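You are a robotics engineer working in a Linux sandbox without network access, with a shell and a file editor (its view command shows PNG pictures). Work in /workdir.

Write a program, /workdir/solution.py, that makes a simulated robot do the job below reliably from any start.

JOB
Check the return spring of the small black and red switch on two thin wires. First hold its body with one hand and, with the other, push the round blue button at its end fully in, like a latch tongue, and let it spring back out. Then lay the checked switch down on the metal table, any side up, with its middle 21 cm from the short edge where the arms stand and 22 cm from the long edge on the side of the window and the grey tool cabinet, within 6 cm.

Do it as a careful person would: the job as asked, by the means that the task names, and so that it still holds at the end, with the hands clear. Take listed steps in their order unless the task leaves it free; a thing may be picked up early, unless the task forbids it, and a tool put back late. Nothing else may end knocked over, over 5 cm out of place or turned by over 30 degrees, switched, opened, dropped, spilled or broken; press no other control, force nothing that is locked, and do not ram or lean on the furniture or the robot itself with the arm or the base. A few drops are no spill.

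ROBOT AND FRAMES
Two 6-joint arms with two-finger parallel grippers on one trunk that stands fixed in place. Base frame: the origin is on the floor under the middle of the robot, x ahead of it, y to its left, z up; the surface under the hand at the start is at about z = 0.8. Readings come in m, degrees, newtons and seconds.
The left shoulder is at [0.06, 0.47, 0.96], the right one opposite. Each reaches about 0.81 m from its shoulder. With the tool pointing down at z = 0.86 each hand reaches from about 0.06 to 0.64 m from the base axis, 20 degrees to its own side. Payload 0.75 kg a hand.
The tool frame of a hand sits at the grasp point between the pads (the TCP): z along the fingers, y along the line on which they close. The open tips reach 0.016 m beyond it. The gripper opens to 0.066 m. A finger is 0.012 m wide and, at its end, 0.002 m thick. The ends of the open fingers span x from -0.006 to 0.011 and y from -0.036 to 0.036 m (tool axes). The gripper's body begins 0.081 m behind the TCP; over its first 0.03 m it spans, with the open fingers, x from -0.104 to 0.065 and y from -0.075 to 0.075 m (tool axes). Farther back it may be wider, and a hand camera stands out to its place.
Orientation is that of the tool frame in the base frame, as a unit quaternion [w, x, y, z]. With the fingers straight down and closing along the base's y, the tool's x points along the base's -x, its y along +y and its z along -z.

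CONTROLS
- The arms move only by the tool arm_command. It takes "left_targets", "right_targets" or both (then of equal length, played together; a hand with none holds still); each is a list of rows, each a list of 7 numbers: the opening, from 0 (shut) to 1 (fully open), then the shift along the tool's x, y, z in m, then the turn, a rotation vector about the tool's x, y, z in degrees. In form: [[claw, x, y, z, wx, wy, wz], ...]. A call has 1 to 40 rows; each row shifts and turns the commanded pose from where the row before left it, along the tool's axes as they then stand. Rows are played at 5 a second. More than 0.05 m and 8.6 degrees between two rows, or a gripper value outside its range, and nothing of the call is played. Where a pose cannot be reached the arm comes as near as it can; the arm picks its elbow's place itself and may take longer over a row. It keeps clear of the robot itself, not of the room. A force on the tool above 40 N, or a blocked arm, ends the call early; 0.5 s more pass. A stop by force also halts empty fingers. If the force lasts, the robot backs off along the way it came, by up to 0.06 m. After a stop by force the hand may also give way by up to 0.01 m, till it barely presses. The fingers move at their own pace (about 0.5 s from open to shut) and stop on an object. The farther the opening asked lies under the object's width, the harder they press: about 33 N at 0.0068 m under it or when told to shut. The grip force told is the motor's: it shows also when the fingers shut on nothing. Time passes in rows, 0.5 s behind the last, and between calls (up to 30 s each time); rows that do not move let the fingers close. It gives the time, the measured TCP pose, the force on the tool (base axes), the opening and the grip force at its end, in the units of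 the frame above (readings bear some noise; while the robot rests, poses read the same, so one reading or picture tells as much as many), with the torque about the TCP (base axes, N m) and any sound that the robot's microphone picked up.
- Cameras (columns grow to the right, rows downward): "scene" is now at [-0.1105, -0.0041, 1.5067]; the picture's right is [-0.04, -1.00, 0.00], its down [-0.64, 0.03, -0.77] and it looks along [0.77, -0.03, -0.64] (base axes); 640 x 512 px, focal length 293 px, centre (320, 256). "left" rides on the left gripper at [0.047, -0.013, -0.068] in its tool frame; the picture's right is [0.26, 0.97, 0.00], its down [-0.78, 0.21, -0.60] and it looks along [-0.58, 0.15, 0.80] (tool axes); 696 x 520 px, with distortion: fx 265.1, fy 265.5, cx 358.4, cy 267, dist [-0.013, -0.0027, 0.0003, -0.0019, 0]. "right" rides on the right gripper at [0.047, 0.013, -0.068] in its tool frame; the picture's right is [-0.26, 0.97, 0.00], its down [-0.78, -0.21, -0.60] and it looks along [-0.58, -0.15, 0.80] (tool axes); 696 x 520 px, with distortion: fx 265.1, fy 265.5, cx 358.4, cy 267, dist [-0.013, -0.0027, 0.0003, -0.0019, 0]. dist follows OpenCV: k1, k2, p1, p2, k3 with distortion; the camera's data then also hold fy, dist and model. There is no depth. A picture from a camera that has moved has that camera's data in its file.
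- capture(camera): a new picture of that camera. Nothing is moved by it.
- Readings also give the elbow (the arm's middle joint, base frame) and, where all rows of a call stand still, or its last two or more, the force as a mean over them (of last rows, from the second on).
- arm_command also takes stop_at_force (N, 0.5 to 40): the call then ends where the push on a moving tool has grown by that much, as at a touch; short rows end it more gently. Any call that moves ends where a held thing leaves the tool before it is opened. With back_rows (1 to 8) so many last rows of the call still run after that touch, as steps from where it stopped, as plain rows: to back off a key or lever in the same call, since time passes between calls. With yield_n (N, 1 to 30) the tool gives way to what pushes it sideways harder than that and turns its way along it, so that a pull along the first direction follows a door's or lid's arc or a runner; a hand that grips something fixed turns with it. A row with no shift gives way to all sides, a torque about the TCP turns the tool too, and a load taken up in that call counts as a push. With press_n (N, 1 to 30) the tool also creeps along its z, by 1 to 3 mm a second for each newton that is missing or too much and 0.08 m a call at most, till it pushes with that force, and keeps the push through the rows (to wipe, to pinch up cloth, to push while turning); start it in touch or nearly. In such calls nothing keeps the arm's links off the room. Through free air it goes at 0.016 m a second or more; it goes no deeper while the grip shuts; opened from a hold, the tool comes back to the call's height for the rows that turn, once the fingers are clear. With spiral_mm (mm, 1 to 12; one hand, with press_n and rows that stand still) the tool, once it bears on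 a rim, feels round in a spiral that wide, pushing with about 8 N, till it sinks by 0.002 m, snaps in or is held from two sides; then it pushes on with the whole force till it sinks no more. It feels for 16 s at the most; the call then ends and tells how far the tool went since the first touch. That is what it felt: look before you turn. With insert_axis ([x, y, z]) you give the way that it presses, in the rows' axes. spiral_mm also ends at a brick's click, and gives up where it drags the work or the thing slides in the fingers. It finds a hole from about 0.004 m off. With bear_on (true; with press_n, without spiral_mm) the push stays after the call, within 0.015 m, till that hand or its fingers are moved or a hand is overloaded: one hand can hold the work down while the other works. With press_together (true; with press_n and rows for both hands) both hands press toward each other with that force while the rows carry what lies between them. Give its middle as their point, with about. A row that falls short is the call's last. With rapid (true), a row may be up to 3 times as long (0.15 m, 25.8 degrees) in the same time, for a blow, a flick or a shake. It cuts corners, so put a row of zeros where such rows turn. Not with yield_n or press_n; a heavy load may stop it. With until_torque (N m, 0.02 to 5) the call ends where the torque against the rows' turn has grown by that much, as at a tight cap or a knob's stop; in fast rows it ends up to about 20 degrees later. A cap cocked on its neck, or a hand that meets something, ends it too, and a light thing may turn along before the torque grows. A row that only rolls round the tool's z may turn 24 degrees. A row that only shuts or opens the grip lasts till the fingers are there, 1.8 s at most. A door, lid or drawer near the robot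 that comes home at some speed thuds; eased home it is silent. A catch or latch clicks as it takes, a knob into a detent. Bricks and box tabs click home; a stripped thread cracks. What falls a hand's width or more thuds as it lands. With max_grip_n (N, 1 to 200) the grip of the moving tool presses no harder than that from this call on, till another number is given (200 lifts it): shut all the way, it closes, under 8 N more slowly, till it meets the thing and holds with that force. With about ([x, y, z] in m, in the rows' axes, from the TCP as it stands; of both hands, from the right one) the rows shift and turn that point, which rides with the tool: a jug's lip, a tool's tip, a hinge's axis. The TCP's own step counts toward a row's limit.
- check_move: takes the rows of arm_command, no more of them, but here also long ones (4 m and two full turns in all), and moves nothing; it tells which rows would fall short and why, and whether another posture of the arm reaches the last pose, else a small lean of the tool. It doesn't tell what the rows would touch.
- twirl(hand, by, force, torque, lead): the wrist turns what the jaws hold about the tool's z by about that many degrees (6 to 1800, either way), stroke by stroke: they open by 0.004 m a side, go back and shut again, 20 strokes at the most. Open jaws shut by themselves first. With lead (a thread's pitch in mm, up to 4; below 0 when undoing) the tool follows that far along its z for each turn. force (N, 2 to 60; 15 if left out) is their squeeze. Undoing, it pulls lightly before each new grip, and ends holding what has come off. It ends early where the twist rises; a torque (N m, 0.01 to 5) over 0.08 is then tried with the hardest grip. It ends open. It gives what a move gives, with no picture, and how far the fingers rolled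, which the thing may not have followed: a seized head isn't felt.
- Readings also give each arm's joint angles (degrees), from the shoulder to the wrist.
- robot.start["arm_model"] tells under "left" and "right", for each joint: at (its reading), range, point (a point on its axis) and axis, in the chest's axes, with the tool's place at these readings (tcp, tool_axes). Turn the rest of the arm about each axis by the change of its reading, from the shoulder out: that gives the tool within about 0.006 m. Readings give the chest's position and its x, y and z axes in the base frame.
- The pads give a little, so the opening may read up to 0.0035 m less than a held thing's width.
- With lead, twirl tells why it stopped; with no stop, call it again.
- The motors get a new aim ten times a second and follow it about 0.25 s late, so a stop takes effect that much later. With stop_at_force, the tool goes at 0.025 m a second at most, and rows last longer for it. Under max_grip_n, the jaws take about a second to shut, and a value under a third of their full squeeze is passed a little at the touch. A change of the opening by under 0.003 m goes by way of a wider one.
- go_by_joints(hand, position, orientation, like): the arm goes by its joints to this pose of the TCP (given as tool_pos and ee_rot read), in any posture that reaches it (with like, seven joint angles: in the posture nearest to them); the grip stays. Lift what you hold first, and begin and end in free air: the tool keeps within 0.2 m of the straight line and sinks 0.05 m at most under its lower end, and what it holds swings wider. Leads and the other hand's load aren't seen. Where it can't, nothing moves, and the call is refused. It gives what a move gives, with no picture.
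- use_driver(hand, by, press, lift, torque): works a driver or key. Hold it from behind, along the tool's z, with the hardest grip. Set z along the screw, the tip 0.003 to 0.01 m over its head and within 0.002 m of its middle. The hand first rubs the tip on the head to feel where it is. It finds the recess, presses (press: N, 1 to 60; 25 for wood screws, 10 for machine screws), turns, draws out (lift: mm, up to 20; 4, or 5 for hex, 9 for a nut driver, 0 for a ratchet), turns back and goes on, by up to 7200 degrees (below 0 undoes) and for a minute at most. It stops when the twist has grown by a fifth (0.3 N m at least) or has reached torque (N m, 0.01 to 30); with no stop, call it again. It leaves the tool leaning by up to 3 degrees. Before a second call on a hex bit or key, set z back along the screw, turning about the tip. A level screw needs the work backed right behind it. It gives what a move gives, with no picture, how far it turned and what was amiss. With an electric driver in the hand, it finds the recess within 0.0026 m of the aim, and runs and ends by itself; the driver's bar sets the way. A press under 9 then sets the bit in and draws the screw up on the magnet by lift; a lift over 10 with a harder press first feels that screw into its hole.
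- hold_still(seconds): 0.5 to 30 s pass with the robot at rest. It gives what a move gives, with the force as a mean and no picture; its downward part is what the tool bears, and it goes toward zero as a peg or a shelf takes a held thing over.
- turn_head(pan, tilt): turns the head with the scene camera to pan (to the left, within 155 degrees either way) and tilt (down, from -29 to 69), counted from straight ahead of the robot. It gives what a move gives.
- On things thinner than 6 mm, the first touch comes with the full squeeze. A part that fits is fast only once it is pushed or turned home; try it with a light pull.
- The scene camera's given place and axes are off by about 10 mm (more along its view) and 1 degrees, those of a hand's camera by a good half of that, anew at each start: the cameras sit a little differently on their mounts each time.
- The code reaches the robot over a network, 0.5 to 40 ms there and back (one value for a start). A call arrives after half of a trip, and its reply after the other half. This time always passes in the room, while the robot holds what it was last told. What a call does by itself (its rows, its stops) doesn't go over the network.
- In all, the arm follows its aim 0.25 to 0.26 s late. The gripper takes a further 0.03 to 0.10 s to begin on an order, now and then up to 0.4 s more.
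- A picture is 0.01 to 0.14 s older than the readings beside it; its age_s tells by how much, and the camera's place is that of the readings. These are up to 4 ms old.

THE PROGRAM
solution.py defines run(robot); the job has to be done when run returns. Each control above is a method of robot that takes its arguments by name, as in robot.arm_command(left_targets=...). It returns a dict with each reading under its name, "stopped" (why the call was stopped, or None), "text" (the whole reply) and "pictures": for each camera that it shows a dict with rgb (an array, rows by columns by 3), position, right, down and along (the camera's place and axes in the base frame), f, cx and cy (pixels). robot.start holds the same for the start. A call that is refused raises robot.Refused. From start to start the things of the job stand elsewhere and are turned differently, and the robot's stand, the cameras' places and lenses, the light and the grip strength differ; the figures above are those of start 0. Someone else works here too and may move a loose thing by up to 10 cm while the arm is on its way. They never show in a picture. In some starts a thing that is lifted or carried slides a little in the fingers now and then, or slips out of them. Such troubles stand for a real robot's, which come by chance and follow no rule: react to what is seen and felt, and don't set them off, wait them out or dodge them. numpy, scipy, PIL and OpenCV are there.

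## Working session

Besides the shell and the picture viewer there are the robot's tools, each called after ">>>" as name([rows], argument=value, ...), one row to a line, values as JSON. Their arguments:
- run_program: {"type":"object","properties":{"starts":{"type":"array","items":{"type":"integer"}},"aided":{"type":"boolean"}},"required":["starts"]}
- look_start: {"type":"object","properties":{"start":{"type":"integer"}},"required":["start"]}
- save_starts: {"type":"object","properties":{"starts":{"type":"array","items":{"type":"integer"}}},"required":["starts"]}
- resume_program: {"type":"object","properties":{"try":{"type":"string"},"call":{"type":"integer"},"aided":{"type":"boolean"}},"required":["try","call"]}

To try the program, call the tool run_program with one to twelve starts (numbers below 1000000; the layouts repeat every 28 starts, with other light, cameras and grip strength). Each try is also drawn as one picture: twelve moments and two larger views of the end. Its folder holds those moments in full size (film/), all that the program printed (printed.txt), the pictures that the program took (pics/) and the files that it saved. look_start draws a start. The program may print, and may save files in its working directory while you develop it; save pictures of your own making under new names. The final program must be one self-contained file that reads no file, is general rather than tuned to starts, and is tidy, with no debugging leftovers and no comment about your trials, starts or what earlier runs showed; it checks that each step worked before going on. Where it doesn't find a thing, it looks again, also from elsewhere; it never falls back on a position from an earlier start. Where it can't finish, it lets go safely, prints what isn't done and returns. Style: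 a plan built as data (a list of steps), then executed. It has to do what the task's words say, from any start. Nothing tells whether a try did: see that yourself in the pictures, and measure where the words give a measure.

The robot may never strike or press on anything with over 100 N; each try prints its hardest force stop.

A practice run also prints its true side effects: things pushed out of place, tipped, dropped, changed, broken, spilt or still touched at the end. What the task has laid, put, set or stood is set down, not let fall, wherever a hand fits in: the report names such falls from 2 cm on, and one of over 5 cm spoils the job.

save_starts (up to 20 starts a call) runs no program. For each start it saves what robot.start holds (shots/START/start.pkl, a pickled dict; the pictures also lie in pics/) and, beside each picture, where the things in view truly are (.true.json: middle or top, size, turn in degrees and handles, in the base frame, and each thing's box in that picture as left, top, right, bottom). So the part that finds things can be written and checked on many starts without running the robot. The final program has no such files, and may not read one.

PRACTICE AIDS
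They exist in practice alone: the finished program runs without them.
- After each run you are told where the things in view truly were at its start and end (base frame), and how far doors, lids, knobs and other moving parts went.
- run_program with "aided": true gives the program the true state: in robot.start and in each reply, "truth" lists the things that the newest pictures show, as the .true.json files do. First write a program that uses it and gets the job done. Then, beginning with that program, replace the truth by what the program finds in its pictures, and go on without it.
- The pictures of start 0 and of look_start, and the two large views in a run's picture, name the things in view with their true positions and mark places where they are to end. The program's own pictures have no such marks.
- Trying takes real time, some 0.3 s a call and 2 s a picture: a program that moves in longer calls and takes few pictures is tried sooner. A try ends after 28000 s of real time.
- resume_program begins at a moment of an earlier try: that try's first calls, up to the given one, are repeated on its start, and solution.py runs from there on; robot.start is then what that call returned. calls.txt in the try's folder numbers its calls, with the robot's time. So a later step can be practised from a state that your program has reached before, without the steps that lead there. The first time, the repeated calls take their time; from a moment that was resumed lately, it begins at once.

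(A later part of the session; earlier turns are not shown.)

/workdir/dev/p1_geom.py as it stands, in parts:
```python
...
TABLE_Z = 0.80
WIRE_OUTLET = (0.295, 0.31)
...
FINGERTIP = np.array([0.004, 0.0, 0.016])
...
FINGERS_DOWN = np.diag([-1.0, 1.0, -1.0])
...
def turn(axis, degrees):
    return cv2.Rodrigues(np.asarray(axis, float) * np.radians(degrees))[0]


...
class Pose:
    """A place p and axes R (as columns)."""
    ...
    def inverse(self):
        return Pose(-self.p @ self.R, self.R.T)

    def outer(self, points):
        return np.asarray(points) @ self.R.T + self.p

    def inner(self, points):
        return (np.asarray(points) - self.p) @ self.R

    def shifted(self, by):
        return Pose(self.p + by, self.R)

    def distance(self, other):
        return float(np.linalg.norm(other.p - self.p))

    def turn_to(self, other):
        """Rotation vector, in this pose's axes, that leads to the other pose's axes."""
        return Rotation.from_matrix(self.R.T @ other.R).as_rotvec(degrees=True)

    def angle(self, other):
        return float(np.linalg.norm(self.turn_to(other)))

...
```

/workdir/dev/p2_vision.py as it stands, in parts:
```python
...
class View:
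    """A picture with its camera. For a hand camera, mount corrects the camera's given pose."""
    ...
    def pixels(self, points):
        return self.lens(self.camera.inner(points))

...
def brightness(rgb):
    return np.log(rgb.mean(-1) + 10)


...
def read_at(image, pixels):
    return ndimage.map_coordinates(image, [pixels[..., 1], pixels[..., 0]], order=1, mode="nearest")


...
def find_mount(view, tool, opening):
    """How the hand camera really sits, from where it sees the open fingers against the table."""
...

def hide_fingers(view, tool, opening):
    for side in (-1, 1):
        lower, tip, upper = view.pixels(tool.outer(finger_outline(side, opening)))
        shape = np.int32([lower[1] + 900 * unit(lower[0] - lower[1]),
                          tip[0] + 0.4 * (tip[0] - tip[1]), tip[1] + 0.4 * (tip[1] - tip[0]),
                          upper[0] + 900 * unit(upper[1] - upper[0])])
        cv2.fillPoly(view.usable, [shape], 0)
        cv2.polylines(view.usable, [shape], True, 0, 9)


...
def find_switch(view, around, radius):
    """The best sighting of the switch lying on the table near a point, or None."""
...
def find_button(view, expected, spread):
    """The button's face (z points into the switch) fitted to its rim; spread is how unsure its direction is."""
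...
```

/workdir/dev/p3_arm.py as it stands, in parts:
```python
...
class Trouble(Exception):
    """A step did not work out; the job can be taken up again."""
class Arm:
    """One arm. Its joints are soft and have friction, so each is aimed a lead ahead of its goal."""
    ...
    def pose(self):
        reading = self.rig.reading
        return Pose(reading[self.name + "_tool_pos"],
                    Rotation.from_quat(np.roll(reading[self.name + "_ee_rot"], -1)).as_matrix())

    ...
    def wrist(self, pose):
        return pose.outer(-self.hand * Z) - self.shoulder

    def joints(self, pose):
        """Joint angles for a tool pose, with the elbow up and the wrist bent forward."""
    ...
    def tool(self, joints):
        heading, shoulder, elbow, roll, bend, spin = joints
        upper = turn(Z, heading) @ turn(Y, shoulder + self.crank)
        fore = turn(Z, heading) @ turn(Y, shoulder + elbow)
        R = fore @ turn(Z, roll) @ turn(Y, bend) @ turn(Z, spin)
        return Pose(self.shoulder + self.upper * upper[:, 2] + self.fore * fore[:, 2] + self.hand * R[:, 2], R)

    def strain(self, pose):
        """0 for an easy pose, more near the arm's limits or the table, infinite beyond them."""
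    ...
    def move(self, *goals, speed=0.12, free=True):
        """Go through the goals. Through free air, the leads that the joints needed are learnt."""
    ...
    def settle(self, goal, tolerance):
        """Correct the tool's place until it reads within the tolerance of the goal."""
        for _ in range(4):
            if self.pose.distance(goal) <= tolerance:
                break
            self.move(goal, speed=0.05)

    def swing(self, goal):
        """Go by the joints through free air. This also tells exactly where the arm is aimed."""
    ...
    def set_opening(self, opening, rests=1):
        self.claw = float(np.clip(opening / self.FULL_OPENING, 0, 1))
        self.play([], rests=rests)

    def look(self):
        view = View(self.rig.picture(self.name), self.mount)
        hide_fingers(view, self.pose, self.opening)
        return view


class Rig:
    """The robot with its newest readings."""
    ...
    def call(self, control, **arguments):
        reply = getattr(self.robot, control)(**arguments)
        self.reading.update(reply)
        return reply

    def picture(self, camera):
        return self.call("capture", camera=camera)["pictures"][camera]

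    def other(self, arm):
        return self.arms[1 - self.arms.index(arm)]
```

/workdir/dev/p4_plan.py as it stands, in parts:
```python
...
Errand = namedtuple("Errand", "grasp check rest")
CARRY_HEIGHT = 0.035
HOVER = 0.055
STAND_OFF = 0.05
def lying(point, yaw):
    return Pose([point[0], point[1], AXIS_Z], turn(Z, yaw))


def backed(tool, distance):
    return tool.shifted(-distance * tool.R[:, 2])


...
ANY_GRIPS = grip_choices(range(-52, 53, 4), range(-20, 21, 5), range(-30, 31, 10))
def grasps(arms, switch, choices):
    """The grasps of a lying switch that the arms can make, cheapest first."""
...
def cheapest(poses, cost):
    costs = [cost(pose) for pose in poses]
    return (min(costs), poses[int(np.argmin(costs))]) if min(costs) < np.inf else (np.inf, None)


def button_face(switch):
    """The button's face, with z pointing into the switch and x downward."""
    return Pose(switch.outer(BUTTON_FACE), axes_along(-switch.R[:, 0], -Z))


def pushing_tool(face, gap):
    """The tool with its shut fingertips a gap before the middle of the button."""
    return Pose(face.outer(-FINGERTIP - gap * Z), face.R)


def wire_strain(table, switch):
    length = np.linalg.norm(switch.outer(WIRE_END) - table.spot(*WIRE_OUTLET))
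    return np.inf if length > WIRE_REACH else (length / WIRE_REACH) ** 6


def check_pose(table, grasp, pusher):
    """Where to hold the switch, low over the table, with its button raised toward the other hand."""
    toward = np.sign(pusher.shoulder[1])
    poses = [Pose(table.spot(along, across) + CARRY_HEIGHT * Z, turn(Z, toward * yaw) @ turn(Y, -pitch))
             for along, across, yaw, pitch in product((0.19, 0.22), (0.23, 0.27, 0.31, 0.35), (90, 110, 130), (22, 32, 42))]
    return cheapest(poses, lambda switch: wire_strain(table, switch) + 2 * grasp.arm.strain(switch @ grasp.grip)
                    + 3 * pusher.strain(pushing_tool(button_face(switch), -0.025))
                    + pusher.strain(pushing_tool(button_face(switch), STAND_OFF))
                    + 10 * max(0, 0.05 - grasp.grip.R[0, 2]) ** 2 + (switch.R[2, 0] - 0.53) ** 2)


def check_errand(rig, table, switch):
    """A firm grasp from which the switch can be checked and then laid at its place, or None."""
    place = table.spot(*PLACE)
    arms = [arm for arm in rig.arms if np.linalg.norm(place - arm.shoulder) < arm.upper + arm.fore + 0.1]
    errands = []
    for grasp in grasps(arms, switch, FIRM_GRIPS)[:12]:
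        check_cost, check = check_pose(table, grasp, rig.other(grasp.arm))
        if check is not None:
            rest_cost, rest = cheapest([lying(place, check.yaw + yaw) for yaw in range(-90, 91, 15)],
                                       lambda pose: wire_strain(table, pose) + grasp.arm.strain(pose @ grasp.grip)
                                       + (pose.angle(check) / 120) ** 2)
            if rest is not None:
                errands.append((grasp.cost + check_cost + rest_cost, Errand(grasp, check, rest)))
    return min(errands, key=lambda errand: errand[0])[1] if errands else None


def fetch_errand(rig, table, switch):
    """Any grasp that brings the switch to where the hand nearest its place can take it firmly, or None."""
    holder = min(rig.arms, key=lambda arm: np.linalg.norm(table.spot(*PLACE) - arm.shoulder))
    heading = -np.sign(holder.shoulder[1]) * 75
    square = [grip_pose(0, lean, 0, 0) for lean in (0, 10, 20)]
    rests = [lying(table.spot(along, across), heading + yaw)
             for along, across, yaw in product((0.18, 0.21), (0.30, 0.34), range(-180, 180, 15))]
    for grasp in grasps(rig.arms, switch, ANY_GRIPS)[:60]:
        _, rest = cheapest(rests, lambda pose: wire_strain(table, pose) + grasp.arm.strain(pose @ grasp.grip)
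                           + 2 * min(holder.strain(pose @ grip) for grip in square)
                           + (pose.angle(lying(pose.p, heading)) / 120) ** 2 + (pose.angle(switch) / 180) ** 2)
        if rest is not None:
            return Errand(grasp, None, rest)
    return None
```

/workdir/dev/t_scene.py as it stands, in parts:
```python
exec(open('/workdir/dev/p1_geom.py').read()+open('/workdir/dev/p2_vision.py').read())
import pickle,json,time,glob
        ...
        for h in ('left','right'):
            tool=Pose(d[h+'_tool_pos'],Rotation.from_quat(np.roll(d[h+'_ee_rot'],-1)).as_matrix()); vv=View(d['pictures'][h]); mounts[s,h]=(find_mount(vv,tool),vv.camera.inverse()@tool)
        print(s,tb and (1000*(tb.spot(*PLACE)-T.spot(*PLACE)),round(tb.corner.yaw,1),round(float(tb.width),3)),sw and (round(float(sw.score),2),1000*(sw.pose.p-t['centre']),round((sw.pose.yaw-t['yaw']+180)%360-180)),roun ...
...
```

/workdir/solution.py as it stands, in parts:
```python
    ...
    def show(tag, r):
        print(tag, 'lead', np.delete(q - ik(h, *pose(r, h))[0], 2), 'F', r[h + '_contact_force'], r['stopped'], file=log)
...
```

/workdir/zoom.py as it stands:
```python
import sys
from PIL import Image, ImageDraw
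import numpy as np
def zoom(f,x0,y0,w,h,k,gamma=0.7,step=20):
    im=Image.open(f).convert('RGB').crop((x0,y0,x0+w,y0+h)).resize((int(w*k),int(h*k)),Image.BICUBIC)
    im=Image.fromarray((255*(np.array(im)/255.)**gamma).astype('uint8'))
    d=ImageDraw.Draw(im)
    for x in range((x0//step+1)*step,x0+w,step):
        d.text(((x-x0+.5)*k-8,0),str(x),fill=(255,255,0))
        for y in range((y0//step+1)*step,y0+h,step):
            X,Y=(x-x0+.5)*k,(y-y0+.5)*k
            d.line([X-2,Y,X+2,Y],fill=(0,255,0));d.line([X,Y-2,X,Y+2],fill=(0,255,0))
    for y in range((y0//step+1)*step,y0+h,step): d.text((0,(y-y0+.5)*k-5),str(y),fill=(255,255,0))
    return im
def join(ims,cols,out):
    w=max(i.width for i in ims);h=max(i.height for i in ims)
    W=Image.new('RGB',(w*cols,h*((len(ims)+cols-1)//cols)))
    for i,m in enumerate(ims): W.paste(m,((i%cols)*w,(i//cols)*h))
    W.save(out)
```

```bash
cd /workdir; python3 - <<'E'
s=open('dev/p2_vision.py').read()
s=s.replace('''def hide_fingers(''','''def find_head_error(view, tool, opening):
    """By how much the head camera is turned (about its own axes), from where it sees the open fingers."""
    back = np.linspace(0.004, 0.05, 10)
    stem = FINGERTIP + Y * opening / 2 - np.outer(back, Z)
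    flare = np.outer(back, Y)
    on_finger = stem + 0.001 * Y + 0.25 * flare
    beside = np.concatenate([stem - 0.007 * Y, stem + 0.01 * Y + 0.4 * flare,
                             stem[0] + np.outer(0.016 + 0.2 * back, Z)])
    shifts = np.mgrid[-22:22.1:0.5, -22:22.1:0.5].reshape(2, -1).T
    light = brightness(view.rgb)

    def light_at(points):
        at = view.pixels(tool.outer(np.concatenate([points, points * [1, -1, 1]])))
        return read_at(light, at + shifts[:, None]).mean(1)

    contrast = light_at(beside) - light_at(on_finger)
    right, down = np.degrees(shifts[contrast.argmax()] / view.focal)
    return np.array([down, -right, 0]) if contrast.max() > 0.4 else None


def hide_fingers(''')
open('dev/p2_vision.py','w').write(s)
s=open('dev/p4_plan.py').read()
s=s.replace('''def check_pose(''','''def spin_cost(grasp, start, end):
    """Long turns of the wrist twist the wires."""
    first, last = (grasp.arm.joints(switch @ grasp.grip) for switch in (start, end))
    return ((last[5] - first[5]) / 200) ** 2


def check_pose(''')
s=s.replace("errands.append((grasp.cost + check_cost + rest_cost, Errand(grasp, check, rest)))","cost = grasp.cost + spin_cost(grasp, switch, check) + check_cost + rest_cost\n                errands.append((cost, Errand(grasp, check, rest)))")
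s=s[:s.index("    for grasp in grasps(rig.arms, switch, ANY_GRIPS)")]+'''    later = {pose: wire_strain(table, pose) + 2 * min(holder.strain(pose @ grip) for grip in square)
             + (pose.angle(lying(pose.p, heading)) / 150) ** 2 for pose in rests}
    errands = []
    for grasp in grasps(rig.arms, switch, ANY_GRIPS)[:60]:
        cost, rest = cheapest(rests, lambda pose: later[pose] + grasp.arm.strain(pose @ grasp.grip)
                              + spin_cost(grasp, switch, pose))
        if rest is not None:
            errands.append((grasp.cost + cost, Errand(grasp, None, rest)))
    return min(errands, key=lambda errand: errand[0])[1] if errands else None


'''
open('dev/p4_plan.py','w').write(s)
E
sed -i 's/find_mount(vv,tool)/find_mount(vv,tool,.066)/' dev/t_scene.py
cat > dev/p5_job.py <<'E'
# ---------------------------------------------------------------- the job

class Job:
    HEAD_POSES = [(0, 48), (12, 55), (-12, 42)]
    CLEAR_Z = TABLE_Z + 0.16

    def __init__(self, robot):
        self.rig = Rig(robot)
        self.head_mount = self.table = None
        self.errand = self.grip = None
        self.checked = False

    def rise(self, arm):
        if arm.pose.p[2] < self.CLEAR_Z - 0.03:
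            away = backed(arm.pose, HOVER)
            arm.move(away, away.shifted(Z * max(0, self.CLEAR_Z - away.p[2])))

    def park(self, arm):
        spot = Pose(arm.shoulder * [1, 1.06, 1] + [0.24, 0, 0.09], FINGERS_DOWN)
        if arm.pose.distance(spot) > 0.05:
            self.rise(arm)
            arm.swing(spot)

    def go_to(self, arm, goal):
        if arm.pose.distance(goal) > 0.05 or arm.pose.angle(goal) > 25:
            self.rise(arm)
            away = backed(goal, 0.02)
            arm.swing(away.shifted(Z * max(0, self.CLEAR_Z - away.p[2])))
        arm.move(goal)

    def head_views(self):
        for arm in self.rig.arms:
            self.park(arm)
        for pan, tilt in self.HEAD_POSES:
            if not np.allclose(self.rig.reading["head pan, tilt"], [pan, tilt], atol=1):
                self.rig.call("turn_head", pan=pan, tilt=tilt)
                self.rig.call("hold_still", seconds=0.5)
            yield View(self.rig.picture("scene"), self.head_mount)

    def survey(self):
        self.table = next(filter(None, map(find_table, self.head_views())), None)
        if self.table is None:
            raise Trouble("the table's edges were not found")

    def calibrate(self):
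        head_errors = []
        for arm in self.rig.arms:
            arm.set_opening(arm.FULL_OPENING)
            for along, lean in ((0.13, 0), (0.10, 10), (0.16, -10)):
                spot = self.table.spot(along, self.table.width / 2) * [1, 1, 0] + Z * (TABLE_Z + 0.11)
                self.go_to(arm, Pose(spot + 0.1 * arm.shoulder * Y, turn(Y, lean) @ FINGERS_DOWN))
                arm.mount = find_mount(View(self.rig.picture(arm.name)), arm.pose, arm.opening)
                if arm.mount is not None:
                    break
            else:
                raise Trouble(f"the {arm.name} camera does not show the fingers clearly")
            head_errors.append(find_head_error(View(self.rig.picture("scene")), arm.pose, arm.opening))
            self.park(arm)
        head_errors = [error for error in head_errors if error is not None]
        if head_errors:
            self.head_mount = Pose(np.zeros(3), turn(np.mean(head_errors, axis=0), 1))
        self.survey()

    def locate(self):
        for view in self.head_views():
            sighting = find_switch(view, self.table.spot(*WIRE_OUTLET), 0.24)
            if sighting:
                return lying(sighting.pose.p, sighting.pose.yaw)
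        raise Trouble("the switch was not found")

    def choose(self, switch):
        errand = check_errand(self.rig, self.table, switch) or fetch_errand(self.rig, self.table, switch)
        if errand is None:
            raise Trouble("no hand can reach the switch")
        return errand

    def see(self, arm, switch):
        sighting = find_switch(arm.look(), switch.p, 0.13)
        if sighting is None:
            raise Trouble("the switch is not where it was seen")
        return Pose(sighting.pose.p, turn(Z, sighting.pose.yaw))

    def pick(self, switch):
        errand = self.choose(switch)
        for _ in range(6):
            _, arm, grip, _ = errand.grasp
            self.park(self.rig.other(arm))
            self.go_to(arm, backed(switch @ grip, HOVER))
            seen = self.see(arm, switch)
            before, switch = switch, lying(seen.p, seen.yaw)
            if switch.distance(before) < 0.012 and switch.angle(before) < 10:
                break
            if switch.distance(before) > 0.03 or switch.angle(before) > 20 or arm.strain(switch @ grip) == np.inf:
                errand = self.choose(switch)
        arm.move(backed(switch @ grip, 0.7 * HOVER), switch @ grip, speed=0.05)
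        seen = self.see(arm, switch)
        switch = lying(seen.p, seen.yaw)
        arm.settle(switch @ grip, 0.003)
        arm.set_opening(0, rests=3)
        self.errand, self.grip = errand, switch.inverse() @ arm.pose
        if not 0.025 < arm.opening < 0.055:
            raise Trouble("the fingers did not close on the switch's body")

    def carry(self, switch):
        arm = self.errand.grasp.arm
        arm.move(arm.pose.shifted(Z * max(0, (switch @ self.grip).p[2] - arm.pose.p[2])), switch @ self.grip, speed=0.08)
        if arm.opening < 0.02:
            raise Trouble("the switch slipped out of the fingers")

    def lay_down(self):
        arm, rest = self.errand.grasp.arm, self.errand.rest
        self.carry(rest.shifted(CARRY_HEIGHT * Z))
        arm.move((rest @ self.grip).shifted(-0.004 * Z), speed=0.04, free=False)
        arm.set_opening(arm.FULL_OPENING, rests=2)
        self.rise(arm)

    def take_hold(self):
        for _ in range(3):
            self.pick(self.locate())
            if self.errand.check:
                return
            self.lay_down()

    def present(self):
        self.carry(self.errand.check)

    def push(self):
        holder = self.errand.grasp.arm
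        pusher = self.rig.other(holder)
        face = button_face(holder.pose @ self.grip.inverse())
        pusher.set_opening(0)
        self.go_to(pusher, pushing_tool(face, STAND_OFF))
        holder.look()
        for gap in (0.04, 0.015, 0.008):
            face = find_button(pusher.look(), face, 10 if gap > 0.01 else 2)
            pusher.move(pushing_tool(face, gap), speed=0.04)
            pusher.settle(pushing_tool(face, gap), 0.0015)
        face = find_button(pusher.look(), face, 1) or face
        for gap in (0.002, -0.002, -0.006, -0.010, -0.015, -0.02):
            pusher.move(pushing_tool(face, gap), speed=0.02, free=False)
            if gap in (0.002, -0.006, -0.02):
                pusher.look(), holder.look()
        self.rig.picture("scene")
        pusher.move(pushing_tool(face, 0.04), speed=0.05)
        find_button(pusher.look(), face, 5)
        self.park(pusher)
        pusher.set_opening(1)


def run(robot):
    job = Job(robot)
    for step in (job.survey, job.calibrate, job.take_hold, job.present, job.push, job.lay_down, job.locate):
        step()
E
cat > dev/hooks.py <<'E'


# ================= development hooks =================
import pickle as _pk, traceback as _tb, time as _time
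np.set_printoptions(precision=1, suppress=True, linewidth=220)
_L = open('log.txt', 'w'); _S = {'truth': {}, 'n': 0, 'rec': []}
def _log(*a): print(*a, file=_L, flush=True)
def _fmt(p): return f"{1000*p.p} yaw {p.yaw:.0f} pitch {np.degrees(np.arcsin(p.R[2,0])):.0f} roll {np.degrees(np.arctan2(p.R[2,1],p.R[2,2])):.0f}"
_call = Rig.call
def _c(self, control, **a):
    r = _call(self, control, **a); _S['n'] += 1
    T = {t['name']: t for t in r.get('truth', [])}; _S['truth'] = T
    h = a.get('hand') or ('left' if 'left_targets' in a else 'right' if 'right_targets' in a else None)
    o = f"{_S['n']:3d} {r.get('t','')} {control[:7]} {h or a.get('camera','')}"
    if h: o += f" n{len(a.get(h+'_targets',[]))} {1000*np.array(r[h+'_tool_pos'])} F{np.round(r[h+'_contact_force'])} o{1000*r[h+'_opening']:.1f}"
    if h and _S.get('both'):
        g = 'left' if h == 'right' else 'right'; o += f" | {1000*np.array(r[g+'_tool_pos'])} F{np.round(r[g+'_contact_force'])} o{1000*r[g+'_opening']:.1f}"
    if r.get('stopped'): o += f" STOP {r['stopped']}"
    o += ''.join(' ' + l for l in r['text'].split('\n') if 'sound' in l or 'heard' in l)
    t = T.get('panel push button'); b = T.get('blue button')
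    if t: o += f" T{[int(round(1000*x)) for x in t['centre']]} {t['yaw']:.0f} {t['tilt']}"
    if b: o += f" B{b['now']}"
    _log(o); return r
Rig.call = _c
_V = View.__init__
def _v(self, picture, mount=None): _V(self, picture, mount); self.n = _S['n']
View.__init__ = _v
def _plain(x):
    if isinstance(x, Pose): return ('pose', x.p, x.R)
    if isinstance(x, View): return ('view', x.n, cv2.imencode('.png', np.uint8(x.rgb))[1], x.camera.p, x.camera.R, x.focal, x.centre, x.dist, cv2.imencode('.png', np.uint8(x.usable))[1])
    if isinstance(x, Sighting): return ('sight', x.score, x.pose.p, x.pose.R)
    if isinstance(x, Table): return None
    return x
def _wrap(name, show, keep=False):
    f = globals()[name]
    def g(*a, **k):
        t0 = _time.time(); r = f(*a, **k)
        _log('    #', name, 'None' if r is None else show(r, *a), f'({_time.time()-t0:.1f}s)')
        if keep: _S['rec'].append((name, [_plain(x) for x in a], _plain(r), _S['truth']))
        return r
    globals()[name] = g
def _desc(e, rig, table, sw, *a):
    g = e.grasp; flip = g.grip.R[1, 1] < 0; a = Rotation.from_matrix(g.grip.R @ FINGERS_DOWN @ turn(Z, 180 * flip)).as_euler('ZXY', degrees=True)
    o = f"{g.arm.name} flip{int(flip)} lean {-a[2]:.0f} roll {a[1]:.0f} skew {a[0]:.0f} cost {g.cost:.1f} d {np.linalg.norm(g.arm.wrist(sw@g.grip)):.3f} j7 " + '>'.join(f'{g.arm.joints(p@g.grip)[5]:.0f}' for p in (sw, e.check, e.rest) if p)
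    return o + (f" check {_fmt(e.check)}" if e.check else '') + f" rest {_fmt(e.rest)}"
def _btn(r, view, exp, *a):
    b = _S['truth'].get('blue button')
    return f"{1000*r.p} moved {1000*exp.inner(r.p)} turned {exp.turn_to(r)}" + (f" true {1000*r.inner(b['handles'][0])} {np.degrees(np.array(b['axis'])@r.R)[:2]}" if b else '')
_wrap('find_table', lambda r, *a: f"{_fmt(r.corner)} w {r.width:.3f}", True)
_wrap('find_mount', lambda r, *a: f"{1000*r.p} {Rotation.from_matrix(r.R).as_rotvec(degrees=True)}", True)
_wrap('find_head_error', lambda r, *a: f"{r}", True)
_wrap('find_switch', lambda r, *a: f"{r.score:.2f} {_fmt(r.pose)}", True)
_wrap('find_button', _btn, True)
for _n in ('check_errand', 'fetch_errand', 'place_errand'):
    if _n in globals(): _wrap(_n, _desc)
def _step(name):
    f = getattr(Job, name)
    def g(self, *a, **k):
        _log('==', name); _S['both'] = name in ('push', 'press'); return f(self, *a, **k)
    setattr(Job, name, g)
for _n in ('pick', 'push', 'press', 'lay_down', 'carry', 'let_go'):
    if hasattr(Job, _n): _step(_n)
_mv = Arm.move
def _m(self, *goals, **k):
    r = _mv(self, *goals, **k); _log('      err', 1000 * (self.pose.p - goals[-1].p), f'{self.pose.angle(goals[-1]):.1f}', 'lead', self.aim - self.joints(self.pose)); return r
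Arm.move = _m
_run = run
def run(robot):
    try: _run(robot)
    except Exception: _log(_tb.format_exc()); print(_tb.format_exc()[-300:])
    _pk.dump(_S['rec'], open('rec.pkl', 'wb'))
E
cat > build.sh <<'E'
#!/bin/bash
cd /workdir; cat dev/p1_geom.py dev/p2_vision.py dev/p3_arm.py dev/p4_plan.py dev/p5_job.py > solution.py
[ "$1" = final ] || cat dev/hooks.py >> solution.py
python3 -m py_compile solution.py
E
chmod +x build.sh; ./build.sh; python3 dev/t_scene.py | sed 's/array//g; s/(\(\[[^]]*\]), [-0-9.]*, 0.[67][0-9]*\))//' | cut -c1-90 | grep -v '^($'
```

```text
0 ( (0.31, ([108.8, -26.3,   0. ]), 106) 1.2 [True, True]
1 ( (0.95, ([30.3, -7.5,  0. ]), 1) 1.1 [False, True]
2 ( (0.96, ([53.5, -6.8, -1. ]), -1) 1.2 [False, True]
3 ( None 1.2 [False, False]
4 ( (0.39, ([-36.4,  28.9,   0. ]), -8) 1.2 [True, False]
5 ( (0.74, ([-7.5, -9.3,  0. ]), 0) 1.1 [False, False]
6 ( (0.66, ([21.5, 10.7, -2. ]), 3) 1.1 [False, True]
7 ( (0.42, ([-5.6,  1.8, -1. ]), -2) 1.2 [False, True]
8 ( (0.64, ([-3.1,  3.7, -1. ]), 15) 1.2 [False, False]
9 ( (0.7, ([-1.2, -6.2,  0. ]), -4) 1.2 [False, True]
10 ( (0.7, ([-23.7,  -7.4,   0. ]), -1) 1.2 [False, False]
11 ( (0.55, ([-6.3,  8.5,  0. ]), -3) 1.2 [False, True]
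12 ( (0.72, ([-9. ,  2.8,  0. ]), 1) 1.2 [False, True]
13 ( (0.71, ([ 1.5, -2.1,  0. ]), 2) 1.1 [True, False]
14 ( (0.82, ([-19.6,   9.6,   0. ]), 2) 1.3 [False, False]
15 ( (0.63, ([3.4, 0.1, 0. ]), 4) 1.2 [False, True]
16 ( (0.54, ([-14.3,   2.1,  -1. ]), 0) 1.1 [True, True]
17 ( (0.5, ([ 26.8, -15.3,   0. ]), -3) 1.1 [True, False]
002_start0/pics/031_scene.png (0.53, ([38.2,  1.3,  0. ]), 0) 0.6
002_start0/pics/033_right.png (0.54, ([ 0.7,  6.5, -6.2]), -2) 1.3
002_start0/pics/035_right.png (0.37, ([ 1.1,  3.7, -6.2]), -1) 0.7
002_start0/pics/039_scene.png None 0.8
002_start0/pics/041_left.png (0.45, ([13.9,  1.5,  5.3]), 0) 1.1
003_start11/pics/004_scene.png (0.51, ([-9.8,  7.7,  0. ]), -2) 0.3
003_start11/pics/007_left.png None 0.6
003_start11/pics/012_left.png (1.14, ([-2.7,  2.2,  3.6]), 3) 0.5
003_start11/pics/017_left.png (0.86, ([2.5, 7.5, 1.3]), 2) 0.5
003_start11/pics/021_left.png (0.63, ([-0.3,  8.8, -0. ]), 1) 0.6
003_start16/pics/004_scene.png (0.47, ([-16.5,   3.3,  -1. ]), -9) 0.3
003_start16/pics/008_right.png (0.53, ([-0.9, -1.4, -1. ]), -1) 0.6
003_start16/pics/013_right.png (0.79, ([  3.7, -15. ,  -5.2]), -2) 1.1
003_start17/pics/004_scene.png (0.56, ([ 16.9, -15.9,   0. ]), 7) 0.3
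```

>>> run_program(starts=[11], aided=true)

```text
start 11: the program ran to its end; ended at 76 s after 70 calls; force stops 0; side effects: none; picture: runs/005_start11/film.png
truly, at the start (base frame, m): panel push button middle [0.472, 0.062, 0.817], turned -159.0 degrees; blue button middle [0.438, 0.05, 0.816], slid to -0.0 (shut 0.0, open 0.004); aluminium plate top [0.4, 0.1, 0.8], turned 90.0 degrees; screwdriver middle [0.327, -0.247, 0.808], turned -54.0 degrees; paper slip middle [0.373, 0.072, 0.8], its own corners [[0.407, 0.03, 0.8], [0.4, 0.119, 0.8], [0.34, 0.115, 0.8], [0.347, 0.025, 0.8]], 100% lying open; ruler middle [0.5, -0.18, 0.801], turned 180.0 degrees; felt pen cap middle [0.371, 0.223, 0.806], turned 37.0 degrees; slim felt pen middle [0.336, 0.268, 0.806], turned 37.0 degrees; button wire middle [0.538, 0.112, 0.807]; pendant cable middle [0.521, 0.028, 0.729]; button wire middle [0.554, 0.118, 0.804]; folded cardboard strip middle [0.759, -0.191, 0.852], turned 93.0 degrees
truly, at the end (base frame, m): panel push button middle [0.483, 0.183, 0.817], turned -152.0 degrees; aluminium plate top [0.4, 0.1, 0.8], turned 90.0 degrees; slim felt pen middle [0.336, 0.268, 0.806], turned 37.0 degrees; screwdriver middle [0.327, -0.247, 0.808], turned -54.0 degrees; felt pen cap middle [0.371, 0.223, 0.806], turned 37.0 degrees; ruler middle [0.5, -0.18, 0.801], turned 180.0 degrees
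truly, parts that move: blue button slides from 0 (shut) to 4 (open) mm: -0 at the start, -0 to 4 on the way, -0 at the end
```

```bash
cd /workdir; ls runs/005_start11; f=$(find runs/005_start11 -name log.txt); grep '#' $f | head -8 | cut -c1-200; sed -n '/== pick/,/== lay_down/p' $f | sed 's/  */ /g; s/\. / /g; s/arm_com //' | cut -c1-190; ls runs/005_start11/pics/*.png | xargs -n1 basename | tr '\n' ' '
```

```text
calls.txt
film
film.png
log.txt
pics
printed.txt
rec.pkl
solution.py
    # find_table [268. 406. 800.] yaw 0 pitch 0 roll 0 w 0.708 (0.1s)
    # find_mount [-3.9 -2.6  6.5] [-0.2  0.3  0.3] (0.2s)
    # find_head_error [ 0.1 -0.3  0. ] (0.0s)
    # find_mount [ 3.1  0.3 -1.4] [-0.1 -0.1 -0. ] (0.1s)
    # find_head_error [0.5 0.1 0. ] (0.0s)
    # find_table [271. 409. 800.] yaw 0 pitch 0 roll 0 w 0.711 (0.1s)
    # find_switch 0.56 [470.3  72.5 817. ] yaw -163 pitch 0 roll 0 (0.3s)
    # check_errand left flip0 lean -0 roll 0 skew -0 cost 0.1 d 0.574 j7 119>71>116 check [491.  59. 852.] yaw -90 pitch 32 roll 0 rest [481. 189. 817.] yaw -150 pitch 0 roll 0 (0.4s)
== pick
 # check_errand left flip0 lean -0 roll 0 skew -0 cost 0.1 d 0.574 j7 119>71>116 check [491 59 852.] yaw -90 pitch 32 roll 0 rest [481 189 817.] yaw -150 pitch 0 roll 0 (0.4s)
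 22 28.0 go_by_j left n0 [468.1 73.2 953.3] F[-11 12 -3.] o66.0 T[472, 62, 817] -159 0 B-0.0
 23 29.5 left n5 [467.9 72.6 877.1] F[-4 4 1.] o66.0 T[472, 62, 817] -159 0 B-0.0
 err [-0 0.8 -4.9] 0.4 lead [-0.1 -0.9 -0.2 0 0 0.1]
 24 capture left T[472, 62, 817] -159 0 B-0.0
 # find_switch 1.21 [469.3 67.9 815.4] yaw -157 pitch 1 roll -0 (0.5s)
 25 31.9 left n7 [466.9 65.9 832.6] F[ 3 -3 5.] o66.0 T[472, 62, 817] -159 0 B-0.0
 err [-0.1 -1 5.6] 0.3 lead [-0 -0.4 0.1 0.1 -0.5 -0.2]
 26 capture left T[472, 62, 817] -159 0 B-0.0
 # find_switch 1.25 [472.2 67.6 816.7] yaw -156 pitch 4 roll 1 (0.6s)
 27 33.4 left n2 [469 65.7 827.3] F[-19 18 0.] o66.0 T[472, 62, 817] -159 0 B-0.0
 err [-0.9 -0.9 0.3] 0.1 lead [ 0.2 -0.6 -0.4 -0 -0.2 -0.2]
 28 34.7 left n3 [469.5 66.3 826.6] F[ 14 -14 8.] o34.6 T[473, 61, 817] -157 0 B-0.0
== carry
 29 38.6 left n16 [491.5 63.9 858.4] F[ 20 -14 -6.] o34.6 T[491, 61, 847] -92 34 B-0.0
 err [ 0.4 2.3 -3.3] 0.3 lead [ 0 -2.8 -0.2 -0.2 -0.3 -0.3]
== push
 30 39.7 right n1 [ 301 -497.7 1045 ] F[ 2 1 -1.] o0.0 | [491.3 64.3 858.6] F[ 19 -12 -4.] o34.6 T[491, 61, 847] -92 34 B-0.0
 31 41.7 go_by_j right n0 [488.5 -46.7 949.3] F[-17 -10 1.] o0.0 | [491.6 64.5 859.2] F[ 18 -12 -4.] o34.6 T[491, 61, 847] -92 34 B-0.0
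 32 42.8 right n3 [494.6 -25.4 907 ] F[-17 -12 3.] o0.0 | [491.6 64.5 859.4] F[ 15 -11 -5.] o34.6 T[491, 61, 848] -92 34 B-0.0
 err [ 2.9 0.9 -0.6] 0.6 lead [ 0.2 -0.5 -0.5 1.1 -0.4 -0.9]
 33 capture left T[491, 61, 848] -92 34 B-0.0
 34 capture right T[491, 61, 848] -92 34 B-0.0
 # find_button [495.7 31.6 872.8] moved [-4.8 -4.2 1.5] turned [ 2.3 -0.1 0 ] true [ 5.1 7.7 -1.3] [1.9 0.4] (0.0s)
 35 44.0 right n3 [496.1 -11.6 909.9] F[ 4 1 -3.] o0.0 | [491.6 64.6 859.6] F[ 14 -10 -5.] o34.6 T[491, 61, 848] -92 34 B-0.0
 err [2.4 2.4 4.3] 0.8 lead [ 0.2 -2.2 -0 0.7 -0.6 -0.5]
 36 44.9 right n2 [495.8 -12.8 906.5] F[15 10 -4.] o0.0 | [491.4 64.5 859.8] F[14 -9 -5.] o34.6 T[491, 61, 848] -92 34 B-0.0
 err [2.1 1.2 0.9] 0.4 lead [ 0.1 -2.4 0.4 0.8 -0.3 -0.6]
 37 45.8 right n2 [489.9 -13.4 902.3] F[18 12 -6.] o0.0 | [491.4 64.5 860 ] F[13 -8 -5.] o34.6 T[491, 61, 848] -92 34 B-0.0
 err [-3.8 0.6 -3.3] 1.0 lead [ 0.1 -2.6 0.2 0.7 0.4 -0.5]
 38 46.7 right n2 [494 -13 905.9] F[-2 -1 -6.] o0.0 | [491.4 64.5 860.2] F[12 -9 -4.] o34.6 T[491, 61, 848] -92 34 B-0.0
 err [0.3 1 0.3] 0.3 lead [-0.1 -2.7 -0.5 0.4 -0.5 -0.1]
 39 capture right T[491, 61, 848] -92 34 B-0.0
 # find_button [495.3 30.4 873.5] moved [ 0 0.3 -1.4] turned [ 0.2 -0.1 -0 ] true [ 4.2 7.3 -0.5] [2 0.6] (0.0s)
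 40 48.1 right n4 [494.1 4.9 890.3] F[-16 -13 4.] o0.0 | [491.5 64.7 860.4] F[11 -7 -4.] o34.6 T[491, 61, 849] -92 34 B-0.0
 err [ 0 -1.2 -2.8] 0.3 lead [ 0.3 -0.5 -0.6 0 -0.6 0.4]
 41 49.0 right n2 [493.9 6.5 891.6] F[ 6 3 -7.] o0.0 | [491.5 64.7 860.6] F[11 -8 -4.] o34.6 T[491, 61, 849] -92 34 B-0.0
 err [-0.2 0.4 -1.5] 0.2 lead [ 0.2 -2.9 -0.5 0.4 -0.5 0.3]
 42 49.9 right n2 [493.3 6.6 892.4] F[20 13 -6.] o0.0 | [491.5 64.7 860.8] F[12 -8 -4.] o34.6 T[491, 61, 849] -92 34 B-0.0
 err [-0.8 0.5 -0.7] 0.3 lead [ 0.2 -2.8 -0.1 0.1 -0.4 0.4]
 43 capture right T[491, 61, 849] -92 34 B-0.0
 # find_button [494.4 29.3 874.6] moved [-0.3 0.8 -1.5] turned [0.4 0.3 0 ] true [3.7 6.5 0.4] [1.7 0.9] (0.0s)
 44 50.9 right n2 [493.4 10.1 889.9] F[-17 -13 3.] o0.0 | [491.6 64.6 861 ] F[11 -8 -5.] o34.6 T[491, 61, 849] -92 34 B-0.0
 err [ 0.1 -1 -0.7] 0.4 lead [ 0.2 -0.4 -0.8 0.4 -0.3 -0 ]
 45 capture right T[491, 61, 849] -92 34 B-0.0
 # find_button [494.1 28.1 874.9] moved [ 0.3 0.3 -1.2] turned [0.1 0.1 0 ] true [3.4 6.2 1.6] [1.6 1.1] (0.0s)
 46 52.1 right n3 [493.8 14.4 888.7] F[-17 -16 4.] o0.0 | [492.4 65.7 861.2] F[11 -6 -5.] o34.6 T[492, 63, 849] -92 34 B-0.0
 err [ 0.6 -0.6 0.9] 0.2 lead [ 0.2 -0.3 -0.7 1 -0.3 -0.4]
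 47 capture right T[492, 63, 850] -92 34 B-0.0
 48 capture left T[492, 63, 850] -92 34 B-0.0
 49 53.2 right n3 [495.6 17.2 887.8] F[-16 -15 7.] o0.0 | [494.3 67.7 861.1] F[10 -4 -5.] o34.6 T[494, 65, 849] -92 34 B0.0008
 err [ 2.2 -1.2 2.1] 0.4 lead [ 0.4 -0.3 -0.5 1 -0.4 -0.6]
 50 54.3 right n3 [496.8 19.2 887 ] F[-13 -14 6.] o0.0 | [495.3 69 860.9] F[ 7 -1 -6.] o34.6 T[494, 66, 849] -92 33 B0.0021
 err [ 3.2 -2.6 3.4] 0.5 lead [ 0.6 -0.1 -0.9 0.2 -0.4 0.5]
 51 capture right T[494, 66, 849] -92 33 B0.0021
 52 capture left T[494, 66, 849] -92 33 B0.0021
 53 55.7 right n4 [498.1 22 886.1] F[-15 -17 8.] o0.0 | [496.4 70.8 860.7] F[ 8 0 -5.] o34.6 heard: click T[496, 68, 849] -92 33 B0.0033
 err [ 4.3 -3.2 4.6] 0.5 lead [ 0.7 -0.1 -0.7 0.3 -0.6 0.2]
 54 57.0 right n4 [500.2 25.1 885.5] F[-12 -16 8.] o0.0 | [498.3 73.5 860.3] F[ 9 0 -5.] o34.6 T[498, 71, 849] -91 33 B0.004
 err [ 6.2 -4.3 6.7] 0.9 lead [ 0.9 0.1 -0.8 0.1 -0.4 0.5]
 55 58.5 right n5 [502.4 28.5 884.7] F[-15 -20 10.] o0.0 | [500.9 76.6 859.9] F[ 8 3 -7.] o34.6 T[500, 74, 848] -91 33 B0.004
 err [ 8.1 -5.2 8.5] 1.3 lead [ 1 0.3 -0.8 0.2 -0.1 0.2]
 56 capture right T[500, 74, 848] -91 33 B0.004
 57 capture left T[500, 74, 848] -91 33 B0.004
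 58 capture scene T[500, 74, 848] -91 33 B0.004
 59 60.5 right n7 [490.9 -17.2 909.2] F[17 12 -6.] o0.0 | [492.1 65.9 861.5] F[ 4 -3 -5.] o34.6 T[491, 63, 850] -92 34 B-0.0
 err [-0.4 0 1.3] 0.6 lead [-0.1 -2.8 0.1 0.3 0.1 0.1]
 60 capture right T[491, 63, 850] -92 34 B-0.0
 # find_button [496.5 32 874.6] moved [-1.8 -2.3 3.5] turned [-0.6 -0.3 -0 ] true [ 4.6 7.5 -0.9] [1.9 1 ] (0.0s)
 61 62.0 right n5 [489.5 -65 961 ] F[-3 0 -9.] o0.0 | [492.2 65.7 862 ] F[ 4 -3 -5.] o34.6 T[491, 63, 850] -92 34 B-0.0
 err [ 1 -1 1.] 0.3 lead [ 0.1 -2.7 -0.8 0.1 0.2 0.4]
 62 64.1 go_by_j right n0 [ 303.7 -497.7 1045.7] F[12 -2 3.] o0.0 | [492.1 65.1 862.6] F[ 4 -3 -4.] o34.6 T[491, 62, 851] -92 34 B-0.0
 63 65.2 right n1 [ 302.3 -498.2 1045 ] F[10 0 2.] o66.0 | [492.1 65.1 862.9] F[ 4 -3 -3.] o34.6 T[491, 62, 851] -92 34 B-0.0
== lay_down
000_left.png 000_right.png 000_scene.png 006_scene.png 010_left.png 011_scene.png 019_right.png 020_scene.png 023_scene.png 024_scene.png 027_left.png 030_left.png 038_left.png 039_right.png 045_right.png 050_right.png 052_right.png 054_right.png 055_left.png 059_right.png 060_left.png 064_right.png 065_left.png 066_scene.png 068_right.png 080_scene.png 
```

```bash
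cd /workdir; python3 -c "
from zoom import *
P='runs/005_start11/pics/'
join([zoom(P+n+'_right.png',250,110,200,160,2.3,1,1000) for n in ('045','052','054','059','064','068')]+[zoom(P+'065_left.png',150,100,400,320,1.15,.8,1000),zoom(P+'066_scene.png',210,140,200,160,2.3,1,1000)],4,'v/a.png')"
```

```text
(no output)
```

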